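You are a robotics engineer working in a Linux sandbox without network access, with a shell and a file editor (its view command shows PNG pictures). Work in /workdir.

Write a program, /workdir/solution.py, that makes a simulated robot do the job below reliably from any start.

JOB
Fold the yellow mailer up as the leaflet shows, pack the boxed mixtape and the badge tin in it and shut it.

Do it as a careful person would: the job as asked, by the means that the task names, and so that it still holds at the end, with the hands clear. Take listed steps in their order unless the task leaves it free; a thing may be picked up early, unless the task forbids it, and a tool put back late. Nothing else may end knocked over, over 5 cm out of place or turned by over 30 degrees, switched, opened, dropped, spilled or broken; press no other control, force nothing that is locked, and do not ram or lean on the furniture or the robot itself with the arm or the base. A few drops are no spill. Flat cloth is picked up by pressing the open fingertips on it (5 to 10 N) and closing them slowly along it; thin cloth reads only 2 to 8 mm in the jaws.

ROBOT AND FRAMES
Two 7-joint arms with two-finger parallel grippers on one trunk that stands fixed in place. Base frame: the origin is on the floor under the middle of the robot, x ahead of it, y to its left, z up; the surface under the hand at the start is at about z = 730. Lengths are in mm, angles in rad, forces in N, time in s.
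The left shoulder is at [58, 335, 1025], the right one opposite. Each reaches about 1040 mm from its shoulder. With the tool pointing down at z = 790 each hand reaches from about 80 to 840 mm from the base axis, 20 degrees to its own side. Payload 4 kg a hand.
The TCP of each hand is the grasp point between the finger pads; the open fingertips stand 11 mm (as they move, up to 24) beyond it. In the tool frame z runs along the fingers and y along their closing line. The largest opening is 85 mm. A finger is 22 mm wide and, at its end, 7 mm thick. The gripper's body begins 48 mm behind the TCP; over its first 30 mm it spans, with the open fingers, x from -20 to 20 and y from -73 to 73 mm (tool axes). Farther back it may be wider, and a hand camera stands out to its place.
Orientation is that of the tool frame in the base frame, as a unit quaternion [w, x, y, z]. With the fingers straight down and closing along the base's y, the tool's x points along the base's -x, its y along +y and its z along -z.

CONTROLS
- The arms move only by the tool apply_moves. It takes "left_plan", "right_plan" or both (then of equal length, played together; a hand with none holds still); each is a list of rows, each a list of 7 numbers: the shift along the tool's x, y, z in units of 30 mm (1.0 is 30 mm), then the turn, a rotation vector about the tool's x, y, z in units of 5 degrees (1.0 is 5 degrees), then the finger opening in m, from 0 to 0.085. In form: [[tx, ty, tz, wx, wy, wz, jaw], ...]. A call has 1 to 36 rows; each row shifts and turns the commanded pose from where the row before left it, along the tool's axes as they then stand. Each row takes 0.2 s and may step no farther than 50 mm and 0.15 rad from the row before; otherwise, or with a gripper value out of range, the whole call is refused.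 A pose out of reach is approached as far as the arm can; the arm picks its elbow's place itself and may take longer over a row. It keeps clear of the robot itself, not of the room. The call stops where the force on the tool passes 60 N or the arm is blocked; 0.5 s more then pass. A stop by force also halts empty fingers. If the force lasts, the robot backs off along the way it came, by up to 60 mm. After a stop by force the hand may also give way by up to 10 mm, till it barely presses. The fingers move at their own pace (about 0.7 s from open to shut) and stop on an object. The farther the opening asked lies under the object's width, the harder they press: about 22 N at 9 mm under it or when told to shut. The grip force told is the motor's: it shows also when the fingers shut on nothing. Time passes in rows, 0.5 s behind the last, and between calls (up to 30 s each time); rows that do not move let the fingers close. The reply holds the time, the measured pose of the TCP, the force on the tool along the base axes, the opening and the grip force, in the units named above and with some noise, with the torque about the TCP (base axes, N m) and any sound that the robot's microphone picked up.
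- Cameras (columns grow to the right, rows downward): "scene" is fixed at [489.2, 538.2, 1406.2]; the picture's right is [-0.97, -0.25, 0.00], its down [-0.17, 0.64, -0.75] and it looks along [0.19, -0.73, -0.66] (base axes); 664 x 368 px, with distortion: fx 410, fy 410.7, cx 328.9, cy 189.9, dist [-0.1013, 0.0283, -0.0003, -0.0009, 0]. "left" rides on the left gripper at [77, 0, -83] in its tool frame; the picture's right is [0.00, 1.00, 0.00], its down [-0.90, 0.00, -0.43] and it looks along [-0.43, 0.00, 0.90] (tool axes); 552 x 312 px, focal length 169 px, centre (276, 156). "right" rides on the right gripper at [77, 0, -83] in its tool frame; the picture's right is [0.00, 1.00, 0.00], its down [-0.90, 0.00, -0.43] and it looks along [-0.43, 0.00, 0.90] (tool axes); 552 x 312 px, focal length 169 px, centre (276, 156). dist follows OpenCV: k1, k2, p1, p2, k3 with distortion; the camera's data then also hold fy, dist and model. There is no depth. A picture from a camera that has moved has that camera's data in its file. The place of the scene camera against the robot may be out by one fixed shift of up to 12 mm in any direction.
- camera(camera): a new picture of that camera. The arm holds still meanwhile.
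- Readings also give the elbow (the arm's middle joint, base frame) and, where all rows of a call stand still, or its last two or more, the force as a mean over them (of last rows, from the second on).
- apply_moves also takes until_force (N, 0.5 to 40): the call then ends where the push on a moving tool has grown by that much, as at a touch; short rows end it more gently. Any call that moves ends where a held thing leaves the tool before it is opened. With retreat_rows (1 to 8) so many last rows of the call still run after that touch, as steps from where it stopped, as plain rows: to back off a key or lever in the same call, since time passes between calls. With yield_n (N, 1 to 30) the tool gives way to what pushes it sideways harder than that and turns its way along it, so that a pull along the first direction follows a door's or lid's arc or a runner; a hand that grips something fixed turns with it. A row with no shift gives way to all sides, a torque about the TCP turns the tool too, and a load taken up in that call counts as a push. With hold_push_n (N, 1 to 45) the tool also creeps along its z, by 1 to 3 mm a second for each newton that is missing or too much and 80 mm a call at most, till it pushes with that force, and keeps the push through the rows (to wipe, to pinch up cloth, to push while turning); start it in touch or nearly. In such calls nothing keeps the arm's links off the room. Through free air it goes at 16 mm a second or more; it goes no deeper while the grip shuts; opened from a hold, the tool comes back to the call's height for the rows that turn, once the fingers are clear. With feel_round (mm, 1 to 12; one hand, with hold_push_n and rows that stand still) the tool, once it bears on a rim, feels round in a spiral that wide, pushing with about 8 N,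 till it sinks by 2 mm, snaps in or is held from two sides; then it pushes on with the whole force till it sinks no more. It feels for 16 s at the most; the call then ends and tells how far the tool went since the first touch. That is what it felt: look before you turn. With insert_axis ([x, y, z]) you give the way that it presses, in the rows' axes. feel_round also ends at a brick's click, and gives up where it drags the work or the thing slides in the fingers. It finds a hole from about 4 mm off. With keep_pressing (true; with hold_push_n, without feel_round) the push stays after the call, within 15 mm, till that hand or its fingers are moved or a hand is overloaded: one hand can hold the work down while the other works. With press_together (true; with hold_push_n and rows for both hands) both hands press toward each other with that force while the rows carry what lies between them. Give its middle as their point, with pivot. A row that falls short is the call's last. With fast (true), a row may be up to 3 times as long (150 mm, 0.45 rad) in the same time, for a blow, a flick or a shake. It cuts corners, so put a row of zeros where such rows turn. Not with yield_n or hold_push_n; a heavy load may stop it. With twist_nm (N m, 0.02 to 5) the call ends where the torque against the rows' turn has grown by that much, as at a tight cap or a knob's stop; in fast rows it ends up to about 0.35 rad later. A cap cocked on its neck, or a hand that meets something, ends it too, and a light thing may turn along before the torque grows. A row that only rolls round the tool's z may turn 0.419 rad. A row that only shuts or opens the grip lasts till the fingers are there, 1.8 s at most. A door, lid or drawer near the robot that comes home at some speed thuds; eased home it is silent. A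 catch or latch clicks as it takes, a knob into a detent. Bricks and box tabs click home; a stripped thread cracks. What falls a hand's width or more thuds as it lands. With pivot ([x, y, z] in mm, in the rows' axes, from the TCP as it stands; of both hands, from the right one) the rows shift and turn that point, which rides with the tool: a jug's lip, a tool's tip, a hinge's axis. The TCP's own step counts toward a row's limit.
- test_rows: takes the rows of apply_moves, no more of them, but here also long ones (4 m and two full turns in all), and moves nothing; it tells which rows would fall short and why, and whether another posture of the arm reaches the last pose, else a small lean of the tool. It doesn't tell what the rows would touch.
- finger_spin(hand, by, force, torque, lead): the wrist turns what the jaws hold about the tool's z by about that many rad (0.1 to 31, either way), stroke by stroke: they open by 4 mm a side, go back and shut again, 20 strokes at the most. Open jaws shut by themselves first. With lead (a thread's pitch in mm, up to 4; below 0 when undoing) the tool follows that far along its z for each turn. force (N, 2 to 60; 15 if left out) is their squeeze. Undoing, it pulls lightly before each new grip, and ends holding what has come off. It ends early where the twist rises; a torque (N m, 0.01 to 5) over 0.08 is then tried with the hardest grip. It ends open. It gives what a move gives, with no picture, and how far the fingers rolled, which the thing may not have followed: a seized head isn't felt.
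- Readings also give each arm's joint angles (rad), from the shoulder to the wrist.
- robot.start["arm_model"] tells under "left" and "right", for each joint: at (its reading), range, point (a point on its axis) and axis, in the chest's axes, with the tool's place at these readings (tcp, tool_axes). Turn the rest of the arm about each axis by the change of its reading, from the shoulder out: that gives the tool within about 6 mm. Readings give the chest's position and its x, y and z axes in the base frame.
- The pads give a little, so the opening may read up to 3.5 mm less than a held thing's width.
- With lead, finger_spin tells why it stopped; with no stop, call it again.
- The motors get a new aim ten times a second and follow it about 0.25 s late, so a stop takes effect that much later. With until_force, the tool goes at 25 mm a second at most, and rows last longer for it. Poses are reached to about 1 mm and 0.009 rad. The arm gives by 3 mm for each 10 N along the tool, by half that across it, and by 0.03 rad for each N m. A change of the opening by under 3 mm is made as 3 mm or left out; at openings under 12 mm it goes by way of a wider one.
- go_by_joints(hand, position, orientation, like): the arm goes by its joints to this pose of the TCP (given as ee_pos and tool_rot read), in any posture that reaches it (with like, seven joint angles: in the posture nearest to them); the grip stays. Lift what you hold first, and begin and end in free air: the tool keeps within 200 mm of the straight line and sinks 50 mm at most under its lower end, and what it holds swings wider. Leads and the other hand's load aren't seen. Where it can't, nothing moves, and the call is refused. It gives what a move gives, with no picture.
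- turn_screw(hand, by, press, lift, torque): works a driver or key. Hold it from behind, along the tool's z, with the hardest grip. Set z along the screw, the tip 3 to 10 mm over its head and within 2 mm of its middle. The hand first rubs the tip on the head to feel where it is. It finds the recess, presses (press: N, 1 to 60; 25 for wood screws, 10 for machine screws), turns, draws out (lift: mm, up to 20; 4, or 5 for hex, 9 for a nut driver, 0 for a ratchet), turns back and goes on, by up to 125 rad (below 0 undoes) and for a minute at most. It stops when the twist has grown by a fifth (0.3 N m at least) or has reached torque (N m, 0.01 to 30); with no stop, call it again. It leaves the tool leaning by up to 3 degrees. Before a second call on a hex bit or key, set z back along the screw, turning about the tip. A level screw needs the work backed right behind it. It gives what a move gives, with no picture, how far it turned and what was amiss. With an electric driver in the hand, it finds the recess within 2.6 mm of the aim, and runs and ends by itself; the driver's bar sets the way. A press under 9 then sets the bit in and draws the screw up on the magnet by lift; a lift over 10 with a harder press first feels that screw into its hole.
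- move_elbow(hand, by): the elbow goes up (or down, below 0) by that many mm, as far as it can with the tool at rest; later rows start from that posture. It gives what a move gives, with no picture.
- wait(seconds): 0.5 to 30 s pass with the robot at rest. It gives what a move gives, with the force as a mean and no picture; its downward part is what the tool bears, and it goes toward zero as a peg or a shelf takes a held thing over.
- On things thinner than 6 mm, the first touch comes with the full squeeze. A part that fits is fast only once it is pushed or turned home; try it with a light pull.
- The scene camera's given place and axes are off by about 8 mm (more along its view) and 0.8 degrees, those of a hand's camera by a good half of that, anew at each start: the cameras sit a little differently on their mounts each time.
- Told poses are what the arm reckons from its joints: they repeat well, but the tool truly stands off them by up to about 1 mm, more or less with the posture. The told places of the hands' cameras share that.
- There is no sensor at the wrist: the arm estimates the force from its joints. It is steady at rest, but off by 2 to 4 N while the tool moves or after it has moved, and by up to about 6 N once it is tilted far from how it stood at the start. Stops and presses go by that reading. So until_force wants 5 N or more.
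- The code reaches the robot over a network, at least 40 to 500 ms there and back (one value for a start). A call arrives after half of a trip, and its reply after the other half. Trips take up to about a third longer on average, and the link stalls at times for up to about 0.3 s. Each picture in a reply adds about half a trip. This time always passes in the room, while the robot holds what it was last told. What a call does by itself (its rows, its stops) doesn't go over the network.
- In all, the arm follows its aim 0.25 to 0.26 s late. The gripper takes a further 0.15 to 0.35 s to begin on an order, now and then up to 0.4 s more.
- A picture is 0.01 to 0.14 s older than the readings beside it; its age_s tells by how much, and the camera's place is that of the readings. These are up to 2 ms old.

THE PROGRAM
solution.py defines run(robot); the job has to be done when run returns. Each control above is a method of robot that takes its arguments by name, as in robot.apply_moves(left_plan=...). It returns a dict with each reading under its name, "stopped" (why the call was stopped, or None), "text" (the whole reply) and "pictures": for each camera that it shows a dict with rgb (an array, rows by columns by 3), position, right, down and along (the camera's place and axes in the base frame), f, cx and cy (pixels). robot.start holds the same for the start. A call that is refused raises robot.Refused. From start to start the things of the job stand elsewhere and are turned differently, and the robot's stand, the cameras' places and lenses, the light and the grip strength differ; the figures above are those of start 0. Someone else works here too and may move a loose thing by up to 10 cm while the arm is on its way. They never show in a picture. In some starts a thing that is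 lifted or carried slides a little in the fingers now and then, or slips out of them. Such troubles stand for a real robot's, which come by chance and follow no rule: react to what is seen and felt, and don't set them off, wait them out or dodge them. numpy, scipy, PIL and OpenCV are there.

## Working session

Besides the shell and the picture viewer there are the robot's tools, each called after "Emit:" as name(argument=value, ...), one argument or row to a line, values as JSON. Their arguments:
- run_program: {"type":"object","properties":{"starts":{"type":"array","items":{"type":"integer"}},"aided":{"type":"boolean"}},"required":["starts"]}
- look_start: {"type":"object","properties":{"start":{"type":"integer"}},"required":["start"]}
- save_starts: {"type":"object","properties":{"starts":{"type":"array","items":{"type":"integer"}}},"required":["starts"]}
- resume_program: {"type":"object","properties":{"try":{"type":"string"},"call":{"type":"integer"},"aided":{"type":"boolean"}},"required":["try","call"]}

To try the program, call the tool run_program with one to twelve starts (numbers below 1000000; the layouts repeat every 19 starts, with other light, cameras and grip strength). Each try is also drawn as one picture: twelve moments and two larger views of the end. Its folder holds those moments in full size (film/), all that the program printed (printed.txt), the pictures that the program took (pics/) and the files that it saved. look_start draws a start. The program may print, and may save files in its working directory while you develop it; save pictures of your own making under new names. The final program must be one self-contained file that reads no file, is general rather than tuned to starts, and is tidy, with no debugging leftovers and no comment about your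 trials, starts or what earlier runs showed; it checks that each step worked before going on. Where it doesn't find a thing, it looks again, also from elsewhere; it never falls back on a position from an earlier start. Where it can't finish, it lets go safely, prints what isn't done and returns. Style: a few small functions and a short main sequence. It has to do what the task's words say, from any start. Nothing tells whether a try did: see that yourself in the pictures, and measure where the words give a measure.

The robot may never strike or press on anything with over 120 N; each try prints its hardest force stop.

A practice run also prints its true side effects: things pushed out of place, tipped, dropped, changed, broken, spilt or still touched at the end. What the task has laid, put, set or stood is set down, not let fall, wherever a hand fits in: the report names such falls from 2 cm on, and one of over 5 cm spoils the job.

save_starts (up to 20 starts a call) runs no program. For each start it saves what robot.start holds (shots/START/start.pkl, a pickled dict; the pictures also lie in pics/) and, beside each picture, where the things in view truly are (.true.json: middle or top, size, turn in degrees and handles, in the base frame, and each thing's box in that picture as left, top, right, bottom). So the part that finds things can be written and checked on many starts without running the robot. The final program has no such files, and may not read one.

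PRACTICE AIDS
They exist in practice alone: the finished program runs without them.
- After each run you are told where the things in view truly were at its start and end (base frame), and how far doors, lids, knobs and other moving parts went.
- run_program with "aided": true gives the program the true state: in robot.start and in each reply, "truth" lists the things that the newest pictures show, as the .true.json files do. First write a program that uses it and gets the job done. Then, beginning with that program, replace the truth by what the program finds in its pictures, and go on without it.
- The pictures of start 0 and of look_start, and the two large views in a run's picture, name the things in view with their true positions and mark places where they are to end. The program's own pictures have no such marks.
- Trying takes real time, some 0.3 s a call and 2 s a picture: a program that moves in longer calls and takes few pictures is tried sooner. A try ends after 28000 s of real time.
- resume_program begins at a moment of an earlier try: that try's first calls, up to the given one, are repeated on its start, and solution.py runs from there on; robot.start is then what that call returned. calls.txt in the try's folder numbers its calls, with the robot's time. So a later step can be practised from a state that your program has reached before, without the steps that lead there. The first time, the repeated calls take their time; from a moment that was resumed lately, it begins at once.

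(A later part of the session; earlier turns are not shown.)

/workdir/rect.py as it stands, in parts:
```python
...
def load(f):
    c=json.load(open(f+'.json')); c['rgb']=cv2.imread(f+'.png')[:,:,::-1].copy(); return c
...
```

```bash
cd /workdir; ls; cat src/motion.py; cat src/dev.py; cat t1.py; cat mk.sh; cat mont.py
```

```text
e1.py
e2.py
e3.py
edge.py
geo.py
kin.py
lib.py
mk.sh
mont.py
pics
rect.py
runs
shots
solution.py
src
start0
t1.py
v
import numpy as np
import cv2
from scipy.spatial.transform import Rotation

HAND = {1: 'left', -1: 'right'}      # a side is +1 (left) or -1 (right) throughout
UP = np.array([0.0, 0.0, 1.0])


class Trouble(Exception):
    """A step that could not be done."""


# ---------------------------------------------------------------- poses

def turn(axis, degrees):
    axis = np.asarray(axis, float)
    return Rotation.from_rotvec(axis / np.linalg.norm(axis) * np.radians(degrees)).as_matrix()


def aim(ahead=0.0, left=0.0, spin=0.0):
    """Tool axes: fingers down, spun about the vertical, then leant to point ahead and to the left."""
    return turn([1, 0, 0], left) @ turn([0, 1, 0], -ahead) @ turn(UP, spin) @ np.diag([-1.0, 1.0, -1.0])


def polar(radius, degrees):
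    return radius * np.array([np.cos(np.radians(degrees)), np.sin(np.radians(degrees))])


def finger_reach(jaw):
    """How far the fingertips stand beyond the TCP at this opening."""
    return np.sqrt(57.5 ** 2 - (jaw / 2 - 5.5) ** 2) - 33.0


class Place:
    """A frame lying on the table: x ahead, y to the left, z up from the table top."""

    def __init__(self, x, y, z, yaw=0.0):
        self.origin, self.yaw, self.axes = np.array([x, y, z], float), yaw, turn(UP, yaw)

    def world(self, points):
        return np.asarray(points, float) @ self.axes.T + self.origin

    def local(self, points):
        return (np.asarray(points, float) - self.origin) @ self.axes

    def tip(self, point, axes, jaw=0.0, offset=(0.0, 0.0)):
        """The goal that puts the middle of the fingertips (or a spot beside it) at this point."""
        axes = self.axes @ axes
        return self.world(point) - axes @ [*offset, finger_reach(jaw)], axes, jaw


# ---------------------------------------------------------------- arms

class Arms:
    """Moves the hands through goals (TCP position, tool axes, opening in mm) in the base frame."""

    def __init__(self, robot):
        self.robot, self.state = robot, dict(robot.start)
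        self.goal = {s: (*self.pose(s), min(self.width(s), 85.0)) for s in HAND}
        self.sounds = []

    def pose(self, side):
        w, x, y, z = self.state[HAND[side] + '_tool_rot']
        return np.array(self.state[HAND[side] + '_ee_pos'], float), Rotation.from_quat([x, y, z, w]).as_matrix()

    def width(self, side):
        return max(float(self.state[HAND[side] + '_grip_width']), 0.0)

    def force(self, side):
        return np.array(self.state[HAND[side] + '_force'], float)

    def tips(self, side):
        position, axes = self.pose(side)
        return position + axes[:, 2] * finger_reach(self.width(side))

    def settle(self, side):
        """Take the measured pose for the commanded one."""
        self.goal[side] = (*self.pose(side), self.goal[side][2])

    def shifted(self, side, by, jaw=None):
        position, axes, now = self.goal[side]
        return position + by, axes, now if jaw is None else jaw

    def call(self, control, **options):
        reply = getattr(self.robot, control)(**options)
        self.state.update(reply)
        self.sounds += [str(v) for k, v in reply.items() if 'sound' in k or 'heard' in k]
        return reply

    def rows(self, paths, step):
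        """Equally long lists of rows, and of the goals that they lead to, for the hands in paths."""
        rows, ends = {s: [] for s in paths}, {s: [self.goal[s]] for s in paths}
        for i in range(max(map(len, paths.values()))):
            legs = {}
            for s, path in paths.items():
                (p, axes, _), (q, to_axes, jaw) = ends[s][-1], path[min(i, len(path) - 1)]
                legs[s] = p, axes, q - p, Rotation.from_matrix(axes.T @ to_axes).as_rotvec(), jaw
            n = int(np.ceil(max(max(np.linalg.norm(d) / step, np.linalg.norm(w) / 0.145, 0.5)
                                for _, _, d, w, _ in legs.values())))
            for s, (p, axes, d, w, jaw) in legs.items():
                for k in range(1, n + 1):
                    row = [*ends[s][-1][1].T @ d / n / 30, *np.degrees(w / n) / 5, jaw / 1000]
                    rows[s].append([float(v) for v in row])
                    ends[s].append((p + d * k / n, axes @ Rotation.from_rotvec(w * k / n).as_matrix(), jaw))
        return rows, ends

    def move(self, paths, step=48.0, **options):
        """Play paths ({side: goals}) together. False if a touch that was asked for ended it."""
        rows, ends = self.rows(paths, step)
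        count = len(next(iter(rows.values())))
        for first in range(0, count, 36):
            reply = self.call('apply_moves', **{HAND[s] + '_plan': rows[s][first:first + 36] for s in rows}, **options)
            for s in rows:
                self.goal[s] = ends[s][min(first + 36, count)]
            short = [f'{k}: {v}' for k, v in reply.items() if 'as far as the arm can' in k]
            if reply['stopped'] or short:
                for s in HAND:
                    self.settle(s)
                if 'as much as was asked' in str(reply['stopped']):
                    return False
                raise Trouble(reply['stopped'] or short[0])
        return True

    def travel(self, paths):
        """A move that ends in free air, where the commanded pose can be squared with the measured one."""
        self.move(paths)
        for s in paths:
            if np.linalg.norm(self.pose(s)[0] - self.goal[s][0]) > 2.0:
                self.settle(s)

    def press(self, side, newtons):
        """Come down on what lies just under the hand, and stay pressed on it."""
        if self.move({side: [self.shifted(side, -22 * UP)]}, step=5, until_force=6):
            raise Trouble('nothing under the hand to hold')
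        down = [float(v) for v in -self.goal[side][1][2]]
        self.move({side: [self.goal[side]] * 5}, hold_push_n=newtons, keep_pressing=True, insert_axis=down)
        self.settle(side)

    def look(self, camera):
        return self.call('camera', camera=camera)['pictures'][camera]

np.set_printoptions(precision=1, suppress=True, linewidth=160)
KNOWN={'stopped','text','time','chest position','chest axes','truth','pictures','arm_model'}|{h+'_'+k for h in('left','right') for k in ('ee_pos','tool_rot','force','ft_torque','grip_width','grip_force','joint angles','elbow')}
_call=Arms.call
NC=[0]
def _dcall(self,control,**o):
    r=_call(self,control,**o); NC[0]+=1
    odd=[(k,v) for k,v in r.items() if k not in KNOWN and not any(w in k for w in ('joints allow','mean force','so far','still pressing','stopped in'))]
    if odd: print('  note',NC[0],str(odd)[:250])
    return r
Arms.call=_dcall
def truth(a): return {x['name']:x for x in a.state.get('truth') or []}
def short(k): return k[14:].replace('left ','L').replace('right ','R').replace(' wall','').replace('front ear','Fe').replace('back ear','Be').replace('lid wing','wing')
def show(a,tag='',cam=None):
    if cam: a.look(cam)
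    f=lambda v:'['+' '.join('%.1f'%x for x in v)+']'
    T=truth(a); m=T.get('yellow mailer',{})
    print(NC[0],'%.0fs'%a.state['time'],tag,*[f"{HAND[s][0]} e{f(a.pose(s)[0]-a.goal[s][0])} F{f(a.force(s))}" for s in HAND],
      *([' '.join(f"{short(k)}={v['now']:.0f}" for k,v in sorted(T.items()) if 'now' in v and abs(v['now'])>1),m.get('centre'),m.get('yaw'),m.get('tilt') or ''] if cam else []))
def tplace(a,cam=None):
    if cam: a.look(cam)
    T=truth(a); m=T['yellow mailer']; c=np.array(m['centre']); yaw=m['yaw']+90
    if yaw>90: yaw-=180
    piv={'right outer wall':(0,-103.2),'left outer wall':(0,103.2),'front wall':(-52.5,0),'back wall':(52.5,0)}
    A=[(0,0)];B=[c[:2]]
    for k,v in piv.items():
        if 'yellow mailer '+k in T: A.append(v); B.append(T['yellow mailer '+k]['pivot'][:2])
    A=np.array(A,float);B=np.array(B,float); a0=A-A.mean(0); b0=B-B.mean(0)
    w=3000.; r=np.radians(yaw)
    th=np.arctan2((a0[:,0]*b0[:,1]-a0[:,1]*b0[:,0]).sum()+w*np.sin(r),(a0*b0).sum()+w*np.cos(r))
    o=B.mean(0)-turn(UP,np.degrees(th))[:2,:2]@A.mean(0)
    return Place(o[0],o[1],730,np.degrees(th))
def run(robot):
    a=Arms(robot); M=tplace(a); V=aim()
    G=Place(560,0,730,0)
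    a.travel({s:[M.tip((0,s*230,120),V),M.tip((0,s*228,6),V)] for s in HAND}); show(a,'beside')
    a.move({s:[M.tip((0,s*228,0.5),V),M.tip((0,s*216,0.5),V),M.tip((0,s*210.5,0.5),V)] for s in HAND}); show(a,'clamp')
    a.move({s:[G.tip((0,s*210.5,0.5),V)] for s in HAND},step=15); show(a,'moved')
    a.move({s:[G.tip((0,s*222,0.5),V),G.tip((0,s*222,70),V)] for s in HAND}); show(a,'released','left')
    M=tplace(a)
    H=aim(ahead=45); W=aim(ahead=18,left=8)
    a.travel({1:[M.tip((-20,55,70),H),M.tip((-20,55,22),H)],-1:[M.tip((262,-50,70),W,0,(11,0)),M.tip((262,-50,8),W,0,(11,0))]}); show(a)
    a.press(1,30); show(a,'held')
    def arc(th,d): 
        x,z=polar(195.5-d,th); return M.tip((52.5+x+1,-50,z+0.6),W,0,(11,0))
    a.move({-1:[arc(0,-8),arc(0,0),arc(0,9),arc(0,9)]}); show(a,'pushed')
    a.move({-1:[arc(t,9) for t in (3,7,12,17,22,27,32)]}); show(a,'lifted','left')
    a.move({-1:[arc(29,-20),arc(29,-20)]}); show(a,'released','left')
#!/bin/bash
cat "$@" > /workdir/solution.py
import sys
from PIL import Image, ImageDraw
def mont(files,out='v/a.png',cols=2,scale=1.0):
    ims=[Image.open(f).convert('RGB') for f in files]
    ims=[i.resize((int(i.width*scale),int(i.height*scale)),Image.LANCZOS) for i in ims]
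    W=max(i.width for i in ims);H=max(i.height for i in ims)
    rows=(len(ims)+cols-1)//cols
    m=Image.new('RGB',(W*cols,H*rows))
    for k,(i,f) in enumerate(zip(ims,files)):
        m.paste(i,((k%cols)*W,(k//cols)*H)); ImageDraw.Draw(m).text(((k%cols)*W+3,(k//cols)*H+3),f.split('/')[-1][:-4],fill=(255,0,255))
    m.save('/workdir/'+out)
if __name__=='__main__':
    mont(sys.argv[3:],cols=int(sys.argv[1]),scale=float(sys.argv[2]))
```

View /workdir/start0/pics/000_scene.png

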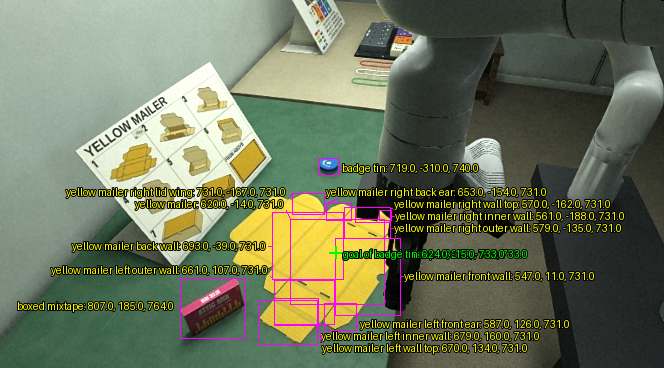

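```bash
cd /workdir; python3 - <<'E'
import json,glob
d=json.load(open(glob.glob('shots/4/pics/*left.true.json')[0]))
L=d if isinstance(d,list) else d.get('things',d)
for x in L:
    if 'mailer ' not in x['name'] or 'left' in x['name']: print(x)
for s in range(19):
    T={}
    for f in glob.glob(f'shots/{s}/pics/*.true.json'):
        d=json.load(open(f)); L=d if isinstance(d,list) else d.get('things',d)
        for x in L: T[x['name']]=x
    print(s,[(k[:5],T[k]['centre'],T[k].get('yaw')) for k in ('yellow mailer','boxed mixtape','badge tin') if k in T],[k for k in T if 'mailer' not in k and k not in('boxed mixtape','badge tin')])
E
cat kin.py; cat rect.py
```

```text
{'name': 'yellow mailer', 'centre': [619.0, -1.0, 731.0], 'size': [206.0, 105.0, 3.0], 'yaw': -93.0, 'tilt': 0, 'foot_top_z': [730.0, 733.0], 'box': [159, 136, 246, 176]}
{'name': 'boxed mixtape', 'centre': [876.0, 204.0, 764.0], 'size': [109.0, 69.0, 17.0], 'yaw': -106.0, 'tilt': 90, 'foot_top_z': [730.0, 799.0], 'box': [265, 222, 303, 251]}
{'name': 'badge tin', 'centre': [735.0, -231.0, 740.0], 'size': [50.0, 50.0, 21.0], 'yaw': -75.0, 'tilt': 0, 'foot_top_z': [730.0, 751.0], 'box': [118, 187, 142, 205]}
{'name': 'yellow mailer left front ear', 'centre': [549.0, 125.0, 731.0], 'handles': [[553.0, 142.0, 731.0]], 'moves': 'turns', 'axis': [1.0, -0.05, 0.0], 'pivot': [545.0, 102.0, 731.0], 'now': -0.0, 'shut_open': [90.0, 0.0], 'box': [242, 120, 262, 138]}
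{'name': 'yellow mailer left inner wall', 'centre': [627.0, 182.0, 731.0], 'handles': [[628.0, 198.0, 731.0]], 'moves': 'turns', 'axis': [1.0, -0.05, 0.0], 'pivot': [626.0, 158.0, 731.0], 'now': 0.0, 'shut_open': [90.0, 0.0], 'box': [266, 141, 286, 175]}
{'name': 'yellow mailer left wall top', 'centre': [626.0, 154.0, 731.0], 'moves': 'turns', 'axis': [1.0, -0.05, 0.0], 'pivot': [625.0, 151.0, 731.0], 'now': 0.0, 'shut_open': [90.0, 0.0], 'box': [263, 140, 266, 175]}
{'name': 'yellow mailer left outer wall', 'centre': [624.0, 127.0, 731.0], 'moves': 'turns', 'axis': [1.0, -0.05, 0.0], 'pivot': [623.0, 102.0, 731.0], 'now': 0.0, 'shut_open': [90.0, 0.0], 'box': [244, 138, 264, 176]}
{'name': 'yellow mailer left back ear', 'centre': [700.0, 118.0, 731.0], 'handles': [[697.0, 136.0, 731.0]], 'moves': 'turns', 'axis': [1.0, -0.05, 0.0], 'pivot': [701.0, 95.0, 731.0], 'now': 0.0, 'shut_open': [90.0, 0.0], 'box': [244, 176, 262, 189]}
0 [('yello', [620.0, -14.0, 731.0], -109.0), ('boxed', [807.0, 185.0, 764.0], -126.0), ('badge', [719.0, -310.0, 740.0], -57.0)] []
1 [('yello', [623.0, 18.0, 731.0], -105.0), ('boxed', [864.0, 165.0, 764.0], -95.0), ('badge', [657.0, -257.0, 740.0], -101.0)] []
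2 [('yello', [594.0, -140.0, 731.0], -111.0), ('boxed', [813.0, 123.0, 764.0], -87.0), ('badge', [763.0, -424.0, 740.0], -53.0)] []
3 [('yello', [634.0, 4.0, 731.0], -110.0), ('boxed', [691.0, 276.0, 764.0], -58.0), ('badge', [747.0, -341.0, 740.0], -85.0)] []
4 [('yello', [619.0, -1.0, 731.0], -93.0), ('boxed', [876.0, 204.0, 764.0], -106.0), ('badge', [735.0, -231.0, 740.0], -75.0)] []
5 [('yello', [609.0, -90.0, 731.0], -86.0), ('boxed', [705.0, 257.0, 764.0], -105.0), ('badge', [773.0, -296.0, 740.0], -113.0)] []
6 [('yello', [587.0, 86.0, 731.0], -81.0), ('boxed', [788.0, 279.0, 764.0], -55.0), ('badge', [688.0, -223.0, 740.0], -74.0)] []
7 [('yello', [625.0, -74.0, 731.0], -111.0), ('boxed', [701.0, 240.0, 764.0], -92.0), ('badge', [713.0, -391.0, 740.0], -114.0)] []
8 [('yello', [603.0, -83.0, 731.0], -104.0), ('boxed', [728.0, 288.0, 764.0], -72.0), ('badge', [664.0, -338.0, 740.0], -65.0)] []
9 [('yello', [605.0, 107.0, 731.0], -59.0), ('boxed', [720.0, 364.0, 764.0], -123.0), ('badge', [741.0, -242.0, 740.0], -72.0)] []
10 [('yello', [597.0, -98.0, 731.0], -87.0), ('boxed', [690.0, 230.0, 764.0], -59.0), ('badge', [811.0, -270.0, 740.0], -78.0)] []
11 [('yello', [602.0, -96.0, 731.0], -81.0), ('boxed', [692.0, 231.0, 764.0], -63.0), ('badge', [694.0, -392.0, 740.0], -82.0)] []
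12 [('yello', [608.0, -48.0, 731.0], -109.0), ('boxed', [788.0, 155.0, 764.0], -94.0), ('badge', [786.0, -362.0, 740.0], -113.0)] []
13 [('yello', [624.0, -3.0, 731.0], -103.0), ('boxed', [741.0, 224.0, 764.0], -82.0), ('badge', [744.0, -261.0, 740.0], -84.0)] []
14 [('yello', [592.0, -153.0, 731.0], -106.0), ('boxed', [754.0, 142.0, 764.0], -115.0), ('badge', [696.0, -424.0, 740.0], -87.0)] []
15 [('yello', [592.0, -73.0, 731.0], -95.0), ('boxed', [755.0, 283.0, 764.0], -61.0), ('badge', [788.0, -279.0, 740.0], -115.0)] []
16 [('yello', [632.0, -134.0, 731.0], -97.0), ('boxed', [764.0, 164.0, 764.0], -118.0), ('badge', [759.0, -337.0, 740.0], -94.0)] []
17 [('yello', [635.0, -37.0, 731.0], -60.0), ('boxed', [747.0, 249.0, 764.0], -87.0), ('badge', [643.0, -361.0, 740.0], -83.0)] []
18 [('yello', [628.0, 31.0, 731.0], -92.0), ('boxed', [604.0, 289.0, 764.0], -55.0), ('badge', [822.0, -286.0, 740.0], -93.0)] []
import numpy as np,pickle
from scipy.spatial.transform import Rotation as Rot
from scipy.optimize import least_squares
st=pickle.load(open('/workdir/shots/0/start.pkl','rb'))
AM=st['arm_model']; CH=np.array(st['chest position'])
def rodr(a,t):
    K=np.array([[0,-a[2],a[1]],[a[2],0,-a[0]],[-a[1],a[0],0]]); return np.eye(3)+np.sin(t)*K+(1-np.cos(t))*K@K
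def fk(h,q,full=False):
    m=AM[h]; R=np.eye(3); t=np.zeros(3); pts=[];ax=[]
    for i in range(7):
        a=np.array(m['axis'][i]);a=a/np.linalg.norm(a); p=np.array(m['point'][i])
        pts.append(R@p+t+CH); ax.append(R@a)
        Ri=rodr(a,q[i]-m['at'][i]); t=t+R@(p-Ri@p); R=R@Ri
    p=R@m['tcp']+t+CH; Rt=R@np.array(m['tool_axes']).T
    return (p,Rt,np.array(pts),np.array(ax)) if full else (p,Rt)
def ik(h,p,R,q0=None,n=60):
    m=AM[h]; q=np.array(m['at'] if q0 is None else q0,float); lo,hi=np.array(m['range']).T
    for it in range(n):
        pp,RR,pts,ax=fk(h,q,True)
        e=np.r_[(p-pp)/300,Rot.from_matrix(R@RR.T).as_rotvec()]
        if np.linalg.norm(e)<1e-3: break
        J=np.vstack([np.cross(ax,pp-pts).T/300,ax.T]); w=np.ones(7)
        for k in range(3):
            Jw=J*w; dq=w*(Jw.T@np.linalg.solve(Jw@Jw.T+1e-3*np.eye(6),e))
            bad=((q>=hi-0.02)&(dq>0))|((q<=lo+0.02)&(dq<0))
            if not bad.any(): break
            w[bad]=0
        dq*=min(1,0.3/np.abs(dq).max()); q=np.clip(q+dq,lo+0.02,hi-0.02)
    return q,np.linalg.norm(e)
if __name__=='__main__':
    np.set_printoptions(precision=2,suppress=True,linewidth=150)
    print(fk('right',[0.305, 1.049, -0.59, 0.328, 0.375, 2.051, 2.599]))
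    from lib import *
    np.set_printoptions(precision=2,suppress=True,linewidth=150)
    # for TCP places, the largest tilt of the tool z toward each compass direction (right arm)
    for p in ([520,0,750],[620,0,750],[620,-150,750],[620,150,750],[720,0,750],[800,0,750],[880,0,750],[520,-200,750]):
        out=[]
        for az in range(0,360,45):
            best=None;q=None
            for t in range(0,95,10):
                d=np.array([np.cos(np.radians(az)),np.sin(np.radians(az)),0])
                R=rot(np.cross([0,0,-1],d),t)@DOWN
                AM['right']['range'][6]=[-9,9]
                q,e=ik('right',np.array(p,float),R,q)
                if e>2e-3:
                    if best is not None: break
                else: best=t
            out.append(best)
        print(p,dict(zip(range(0,360,45),out)))
import json,numpy as np,cv2,sys
def load(f):
    c=json.load(open(f+'.json')); c['rgb']=cv2.imread(f+'.png')[:,:,::-1].copy(); return c
def project(c,P):
    d=np.asarray(P,float)-c['position']; z=d@np.array(c['along'])
    x=d@np.array(c['right'])/z; y=d@np.array(c['down'])/z
    if 'dist' in c:
        k1,k2,p1,p2,k3=c['dist']; r=x*x+y*y; s=1+k1*r+k2*r*r+k3*r**3
        x,y=x*s+2*p1*x*y+p2*(r+2*x*x),y*s+p1*(r+2*y*y)+2*p2*x*y
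    return np.stack([c['cx']+c['f']*x,c['cy']+c.get('fy',c['f'])*y],-1)
def top(c,ctr,yaw,xr,yr,s=3,z=733):
    X,Y=np.meshgrid(np.arange(xr[1],xr[0],-1/s),np.arange(yr[1],yr[0],-1/s),indexing='ij')
    a=np.radians(yaw); P=np.stack([ctr[0]+X*np.cos(a)-Y*np.sin(a),ctr[1]+X*np.sin(a)+Y*np.cos(a),0*X+z],-1)
    uv=project(c,P).astype(np.float32)-0.5
    im=cv2.remap(c['rgb'],uv[...,0],uv[...,1],cv2.INTER_CUBIC)
    for x in range(int(np.ceil(xr[0]/20))*20,xr[1],20):
        r=int((xr[1]-x)*s); im[r,::4]=(0,0,255); cv2.putText(im,str(x),(0,r),0,0.4,(255,255,255))
    for y in range(int(np.ceil(yr[0]/20))*20,yr[1],20):
        r=int((yr[1]-y)*s); im[::4,r]=(0,0,255); cv2.putText(im,str(y),(r,10),0,0.35,(255,255,255))
    return im
if __name__=='__main__':
    c=load('runs/002_start4/pics/006_right')
    cv2.imwrite('v/a.png',top(c,(619,-1),-2.7,(-150,270),(-230,230))[:,:,::-1])
```

```bash
cd /workdir; for r in runs/0{05,06,07,08,09,10,11,12}*; do echo == $r; cut -c1-190 $r/printed.txt | tail -14; done
```

```text
== runs/005_start4
  STOP stopped in row 5 (left hand): the force on the tool changed by as much as w
pressed | l e[1.3 -0.8 14.7] F[-4.7 3.9 20.9] | r e[-0.1 0.5 -0.2] F[0.1 -2.7 0.8]
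-115 | l e[1.4 -0.6 14.6] F[-4.8 4.1 21.3] | r e[-0.7 0.3 -0.4] F[-1.8 0.4 1.3]
-113 | l e[1.4 -0.6 14.6] F[-4.7 4.0 21.3] | r e[-0.4 0.7 -0.3] F[-1.0 0.5 -0.5]
-112 | l e[1.4 -0.7 14.6] F[-4.7 3.9 21.3] | r e[-0.3 0.4 0.2] F[-1.1 -0.2 -0.1]
-111 | l e[1.4 -0.7 14.6] F[-4.4 3.7 20.9] | r e[-0.3 0.4 -0.6] F[-2.3 0.9 -0.1]
-110 | l e[1.5 -0.7 14.6] F[-4.6 3.8 21.1] | r e[-1.3 0.7 -0.6] F[-3.9 0.0 -0.1]
(-110, 2) | l e[1.8 -0.9 14.6] F[-4.0 3.4 21.0] | r e[-1.0 0.1 -0.9] F[-4.1 1.8 -0.8]
   ANG {'front': 1.1} [620.0, -3.0, 731.0] -92.0 0
(-109.5, 4) | l e[1.8 -0.9 14.6] F[-3.9 3.3 20.9] | r e[-1.3 0.5 -1.0] F[-3.4 -0.3 -0.9]
   ANG {'front': 2.4} [621.0, -3.0, 731.0] -92.0 0
(-108, 10) | l e[2.5 -1.1 14.8] F[-3.3 4.1 20.9] | r e[-0.4 0.6 0.1] F[-0.3 -0.4 -1.1]
   ANG {'front': 1.0} [621.0, -3.0, 731.0] -92.0 0
== runs/006_start4
  STOP stopped in row 5 (right hand): the force on the tool changed by as much as 
touch | l e[1.4 -0.5 17.3] F[-1.6 1.0 1.4] | r e[0.0 0.0 0.0] F[-2.9 -0.1 0.1]
-112.98955303587115
 | l e[1.8 -0.4 17.3] F[-0.5 -0.4 2.8] | r e[-0.9 0.1 -0.3] F[-2.3 -0.9 0.0]
10 | l e[1.9 -0.5 17.3] F[0.0 -0.8 3.0] | r e[0.9 -0.3 -0.4] F[-0.5 0.2 -1.0]
   ANG {'front': 1.4} [625.0, -3.0, 731.0] -92.0 0
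20 | l e[1.9 -0.5 17.2] F[0.0 -0.7 3.1] | r e[-0.1 -0.2 -0.2] F[-0.8 -0.4 -0.5]
   ANG {'front': 1.4} [625.0, -3.0, 731.0] -92.0 0
30 | l e[1.9 -0.5 17.2] F[0.1 -0.7 3.1] | r e[-0.0 0.1 -0.7] F[-0.6 -0.6 -2.4]
   ANG {'front': 1.4} [625.0, -3.0, 731.0] -92.0 0
45 | l e[1.9 -0.5 17.2] F[0.0 -0.7 3.2] | r e[-0.2 -0.3 -0.5] F[-1.3 0.3 -1.2]
   ANG {'front': 1.4} [625.0, -3.0, 731.0] -92.0 0
   ANG {'front': 1.4} [625.0, -3.0, 731.0] -92.0 0
   ANG {'front': 1.3} [625.0, -3.0, 731.0] -92.0 0
== runs/007_start4
10 | l e[1.0 -0.4 0.1] F[-4.0 2.8 24.0] | r e[-4.8 -0.2 -2.3] F[-6.4 -1.5 -2.6]
   ANG {'front': 5.0, 'Louter': 0.7} [623.0, -3.0, 731.0] -92.0 0
  note [('left_still pressing with', 25)]
20 | l e[1.2 -0.5 0.1] F[-2.3 2.0 23.6] | r e[-1.0 0.2 -0.5] F[0.5 -0.1 -1.2]
   ANG {'Louter': 0.8} [623.0, -3.0, 731.0] -92.0 0
  note [('left_still pressing with', 25)]
30 | l e[1.1 -0.5 0.0] F[-2.4 2.1 23.8] | r e[-0.8 0.6 0.7] F[-0.1 -1.4 -1.1]
   ANG {'Louter': 0.8} [623.0, -3.0, 731.0] -92.0 0
  note [('left_still pressing with', 25)]
45 | l e[1.0 -0.5 0.0] F[-2.5 2.0 23.7] | r e[-1.1 0.1 0.1] F[-1.4 -0.4 -1.1]
   ANG {'Louter': 0.8} [623.0, -3.0, 731.0] -92.0 0
  note [('left_still pressing with', 25)]
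   ANG {'Louter': 0.8} [623.0, -3.0, 731.0] -92.0 0
   ANG {'Louter': 0.8} [623.0, -3.0, 731.0] -92.0 0
== runs/008_start4
30 | l e[0.2 -0.2 -0.4] F[0.6 4.0 26.1] | r e[-21.5 1.2 -20.9] F[-17.0 -3.5 -10.7]
   ANG {} [594.0, -4.0, 731.0] -91.0 0
   ANG {} [594.0, -4.0, 731.0] -91.0 0
  note [('stops so far', 1)]
  STOP stopped in row 5 (right hand): the arm was blocked (hand on something outsi
45 | l e[0.0 0.0 0.0] F[0.4 4.0 26.3] | r e[0.0 0.0 0.0] F[-1.9 -0.9 3.4]
   ANG {} [594.0, -4.0, 731.0] -91.0 0
  note [('stops so far', 1)]
   ANG {} [594.0, -4.0, 731.0] -91.0 0
  note [('stops so far', 1)]
60 | l e[0.0 0.0 0.0] F[0.4 4.0 26.4] | r e[-0.4 -0.9 -2.9] F[-0.7 -1.9 -1.3]
   ANG {} [594.0, -4.0, 731.0] -91.0 0
  note [('stops so far', 1)]
   ANG {} [594.0, -4.0, 731.0] -91.0 0
== runs/009_start4
  STOP stopped in row 5 (left hand): the force on the tool changed by as much as w
held | l e[1.2 -0.1 -0.9] F[-8.5 9.1 35.5] | r e[-0.5 0.1 0.4] F[-0.2 -1.1 0.3]
 | l e[4.1 -0.7 -0.6] F[-2.6 6.2 33.0] | r e[-8.5 0.4 -0.4] F[-13.6 -2.2 3.4]
10 | l e[4.9 -0.9 -0.6] F[-2.9 6.1 33.5] | r e[-7.4 -0.1 -3.3] F[-10.5 -2.0 -3.3]
   ANG {'front': 4.2, 'Louter': 0.9} [625.0, -3.0, 731.0] -92.0 0
20 | l e[5.4 -1.1 -0.7] F[-2.2 5.1 32.9] | r e[-7.8 -0.3 -3.9] F[-10.8 -0.3 -3.0]
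   ANG {'front': 9.6, 'Louter': 0.9} [625.0, -4.0, 731.0] -92.0 0
30 | l e[6.0 -1.1 -0.7] F[-2.2 4.8 33.2] | r e[-0.5 0.5 -0.1] F[0.5 0.0 -0.3]
   ANG {'Louter': 0.9} [625.0, -4.0, 731.0] -92.0 0
45 | l e[5.9 -1.1 -0.7] F[-2.2 4.8 33.3] | r e[-0.2 0.1 0.2] F[-0.1 -1.2 -1.2]
   ANG {'Louter': 0.9} [625.0, -4.0, 731.0] -92.0 0
   ANG {'Louter': 0.9} [625.0, -4.0, 731.0] -92.0 0
   ANG {'Louter': 0.9} [625.0, -4.0, 731.0] -92.0 0
== runs/010_start4
   ANG {'front': 17.1} [560.0, -7.0, 731.0] -87.0 0
   ANG {'front': 6.5} [560.0, -7.0, 731.0] -87.0 0
20 | l e[1.4 -0.5 -0.9] F[-2.4 3.2 23.5] | r e[-0.3 -0.5 -1.4] F[-1.4 -3.2 -7.9]
   ANG {'front': 22.7} [560.0, -7.0, 731.0] -87.0 0
   ANG {'front': 7.9} [560.0, -7.0, 731.0] -87.0 0
30 | l e[1.5 -0.6 -0.9] F[-2.3 3.1 23.6] | r e[-0.7 -0.1 -1.6] F[-1.4 -0.9 -6.8]
   ANG {'front': 28.3} [560.0, -7.0, 731.0] -87.0 0
   ANG {'front': 10.8} [561.0, -7.0, 731.0] -87.0 0
45 | l e[2.1 -1.1 -0.8] F[-2.0 3.4 24.1] | r e[-1.1 -0.6 -2.2] F[-3.5 -2.2 -9.2]
   ANG {'front': 35.8} [561.0, -7.0, 731.0] -87.0 0
   ANG {'front': 14.9} [561.0, -7.0, 731.0] -87.0 0
60 | l e[3.3 -1.9 -0.9] F[-0.1 1.4 22.8] | r e[-3.1 -1.4 -3.4] F[-5.4 -3.8 -9.1]
   ANG {'front': 42.7} [563.0, -8.0, 731.0] -86.0 0
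   ANG {'front': 18.5} [563.0, -8.0, 731.0] -86.0 0
== runs/011_start4
    88.4 45.2
later 45.2
110 | l e[3.6 -1.9 -1.7] F[-1.0 2.6 33.1] | r e[-3.7 0.0 0.4] F[-7.5 -1.7 -0.2]
    103.9 51.8
135 | l e[6.6 -0.6 -1.5] F[3.2 2.3 33.9] | r e[-6.5 0.1 6.1] F[-14.9 -4.7 13.6]
    112.5 57.9
135 | l e[8.7 -0.1 -1.5] F[6.6 1.6 33.8] | r e[-6.6 -0.2 4.9] F[-16.4 -5.1 12.6]
    114.6 61.6
155 | l e[12.3 2.0 -1.3] F[11.1 2.1 32.4] | r e[-6.7 -0.3 12.1] F[-21.5 -8.9 25.2]
    124.2 121.2
175 | l e[11.5 2.5 -1.6] F[9.2 4.8 37.2] | r e[-3.1 0.1 15.4] F[-14.5 -8.4 28.2]
    146.6 143.7
160.4 144.4
144.4
== runs/012_start4
  STOP stopped in row 3 (left hand): the force on the tool changed by as much as w
held | l e[0.9 -0.5 -0.9] F[-7.9 8.0 35.1] | r e[-0.6 0.1 0.3] F[0.1 -0.7 -0.4]
    95 0 0 [82.4, 0.0] [40.0, 0.0] [-5.4 -0.5 -2.4]
    95 5 0 [90.3, 0.0] [51.1, 0.0] [-4.5 -0.7 -3. ]
    95 30 0 [91.7, 0.0] [53.3, 0.0] [-4.8 -0.6 -2.4]
    95 90 0 [91.2, 0.0] [53.4, 0.0] [-5.  -0.9 -2.7]
    95 0 5 [91.7, 0.0] [53.4, 0.0] [-5.  -0.6 -2.6]
    95 0 10 [91.2, -0.0] [53.4, -0.0] [-5.  -1.6 -3.2]
    105 0 0 [100.9, -0.0] [55.3, -0.0] [-5.7 -1.2 -0.6]
    112 0 0 [107.7, -0.0] [57.8, -0.0] [-6.  -1.2  0.4]
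    120 0 0 [115.5, -0.0] [61.0, -0.0] [-6.8 -0.5  0.7]
    128 0 0 [124.5, -0.0] [64.9, -0.0] [-4.8 -1.6  1.7]
```

```bash
cd /workdir; ls runs/011* runs/012*; cat runs/011*/printed.txt | cut -c1-200 | head -40;  cat runs/012*/printed.txt | cut -c1-200| head; python3 - <<'E'
import json,glob
for r in ('011','012'):
  for f in sorted(glob.glob(f'runs/{r}*/pics/*.true.json'))[-6:]:
    d=json.load(open(f)); print(f[-22:],[(x['name'][14:],x['now']) for x in d if abs(x.get('now',0))>1])
E
```

```text
runs/011_start4:
calls.txt
film
film.png
pics
printed.txt
solution.py

runs/012_start4:
calls.txt
film
film.png
pics
printed.txt
solution.py
  STOP stopped in row 2 (left hand): the force on the tool changed by as much as w
held | l e[2.9 -1.3 -1.4] F[-2.9 2.9 31.7] | r e[-0.4 0.1 0.3] F[-0.6 -1.3 -0.7]
60 | l e[3.2 -1.5 -1.5] F[-2.6 4.0 33.9] | r e[-5.6 -0.8 1.3] F[-11.4 -4.0 2.2]
    50.8 23.0
75 | l e[3.4 -1.5 -1.5] F[-1.1 2.9 33.3] | r e[-3.1 0.5 2.0] F[-7.1 -0.3 3.0]
    70.4 33.7
90 | l e[3.4 -1.6 -1.5] F[-1.1 2.9 33.5] | r e[-3.3 0.0 1.2] F[-5.2 -0.8 1.6]
    86.9 42.6
later 42.6
90 | l e[3.4 -1.7 -1.6] F[-1.3 2.9 33.6] | r e[-1.8 0.1 0.8] F[-5.5 -1.6 1.0]
    88.4 45.2
later 45.2
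110 | l e[3.6 -1.9 -1.7] F[-1.0 2.6 33.1] | r e[-3.7 0.0 0.4] F[-7.5 -1.7 -0.2]
    103.9 51.8
135 | l e[6.6 -0.6 -1.5] F[3.2 2.3 33.9] | r e[-6.5 0.1 6.1] F[-14.9 -4.7 13.6]
    112.5 57.9
135 | l e[8.7 -0.1 -1.5] F[6.6 1.6 33.8] | r e[-6.6 -0.2 4.9] F[-16.4 -5.1 12.6]
    114.6 61.6
155 | l e[12.3 2.0 -1.3] F[11.1 2.1 32.4] | r e[-6.7 -0.3 12.1] F[-21.5 -8.9 25.2]
    124.2 121.2
175 | l e[11.5 2.5 -1.6] F[9.2 4.8 37.2] | r e[-3.1 0.1 15.4] F[-14.5 -8.4 28.2]
    146.6 143.7
160.4 144.4
144.4
  STOP stopped in row 3 (left hand): the force on the tool changed by as much as w
held | l e[0.9 -0.5 -0.9] F[-7.9 8.0 35.1] | r e[-0.6 0.1 0.3] F[0.1 -0.7 -0.4]
    95 0 0 [82.4, 0.0] [40.0, 0.0] [-5.4 -0.5 -2.4]
    95 5 0 [90.3, 0.0] [51.1, 0.0] [-4.5 -0.7 -3. ]
    95 30 0 [91.7, 0.0] [53.3, 0.0] [-4.8 -0.6 -2.4]
    95 90 0 [91.2, 0.0] [53.4, 0.0] [-5.  -0.9 -2.7]
    95 0 5 [91.7, 0.0] [53.4, 0.0] [-5.  -0.6 -2.6]
    95 0 10 [91.2, -0.0] [53.4, -0.0] [-5.  -1.6 -3.2]
    105 0 0 [100.9, -0.0] [55.3, -0.0] [-5.7 -1.2 -0.6]
    112 0 0 [107.7, -0.0] [57.8, -0.0] [-6.  -1.2  0.4]
```

```bash
cd /workdir; ls runs/011_start4/pics | tail -8; cat runs/011_start4/pics/$(ls runs/011_start4/pics | grep json | tail -1) | cut -c1-600; tail -32 runs/011_start4/solution.py; python3 mont.py 2 1.0 $(ls runs/011_start4/pics/*.png | tail -4)
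```

```text
160_left.json
160_left.png
164_left.json
164_left.png
166_left.json
166_left.png
169_left.json
169_left.png
{"position": [588.3, 28.8, 867.9], "right": [-0.9967, -0.0787, -0.0221], "down": [-0.0668, 0.9393, -0.3365], "along": [0.0472, -0.3339, -0.9415], "f": 168.8, "cx": 276.0, "cy": 156.0, "age_s": 0.029}
        p,R=b.cmd[h]; b.go(**{h:(p-[0,0,(N-f)/3.5],R,None)})
    b.show('pressed')

def hold(b,h,N):
    p,R=b.cmd[h]; b.go(**{h:(p-[0,0,25],R,None)},until_force=6,step=4)
    ax=[float(x) for x in b.cmd[h][1].T@[0,0,-1]]
    try: rep=b.go(**{h:[(None,None,None)]*8},hold_push_n=N,keep_pressing=True,insert_axis=ax)
    except b.r.Refused as e:
        print('refused',e); rep=b.go(**{h:[(None,None,None)]*8},hold_push_n=N,keep_pressing=True)
    b.show('held')
def tmailer(b,cam=None):
    if cam: b.pic(cam)
    T=truth(b.last); m=T['yellow mailer']; c=np.array(m['centre']); a=m['yaw']+90
    return Mailer(c,a)
def run(robot):
    b=Bot(robot); M=tmailer(b,'left')
    RL=ori(-90,45,cam=270); RR=ori(cam=180); Y=-35
    b.go(left=[(b.pose('left')[0]+[0,0,15],None,None),M.at((22,10,18),RL,12)],right=M.at((-150,Y,-5),RR),sync=True); hold(b,'left',35); M=tmailer(b,'left')
    def tip(th):
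        t=np.radians(th)
        if th<=90: return M.at((-52.5-49*np.cos(t)-1.5-11,Y,49*np.sin(t)-15),RR)
        return M.at((-52.5-35*np.cos(t)-1.5*np.sin(t)-11,Y,1.5+35*np.sin(t)-1.5*np.cos(t)),RR)
    def a(): return truth(b.pic('left') and b.last).get('yellow mailer front wall',{}).get('now')
    b.go(right=tip(10))
    for th in (60,75,90,90,110,135,135,155,175):
        b.go(right=[tip(x) for x in np.linspace(10,th,12)]); b.show(th); a1=a()
        b.go(right=[tip(x) for x in np.linspace(th,10,12)]); a2=a(); print('   ',a1,a2)
        if th==90:
            robot.wait(seconds=20); print('later',a())
        M=tmailer(b)
    b.go(right=[tip(x) for x in np.linspace(10,175,12)]);robot.wait(seconds=30); a1=a()
    b.go(right=[tip(x) for x in np.linspace(175,10,12)]); print(a1,a()); robot.wait(seconds=30); print(a())
```

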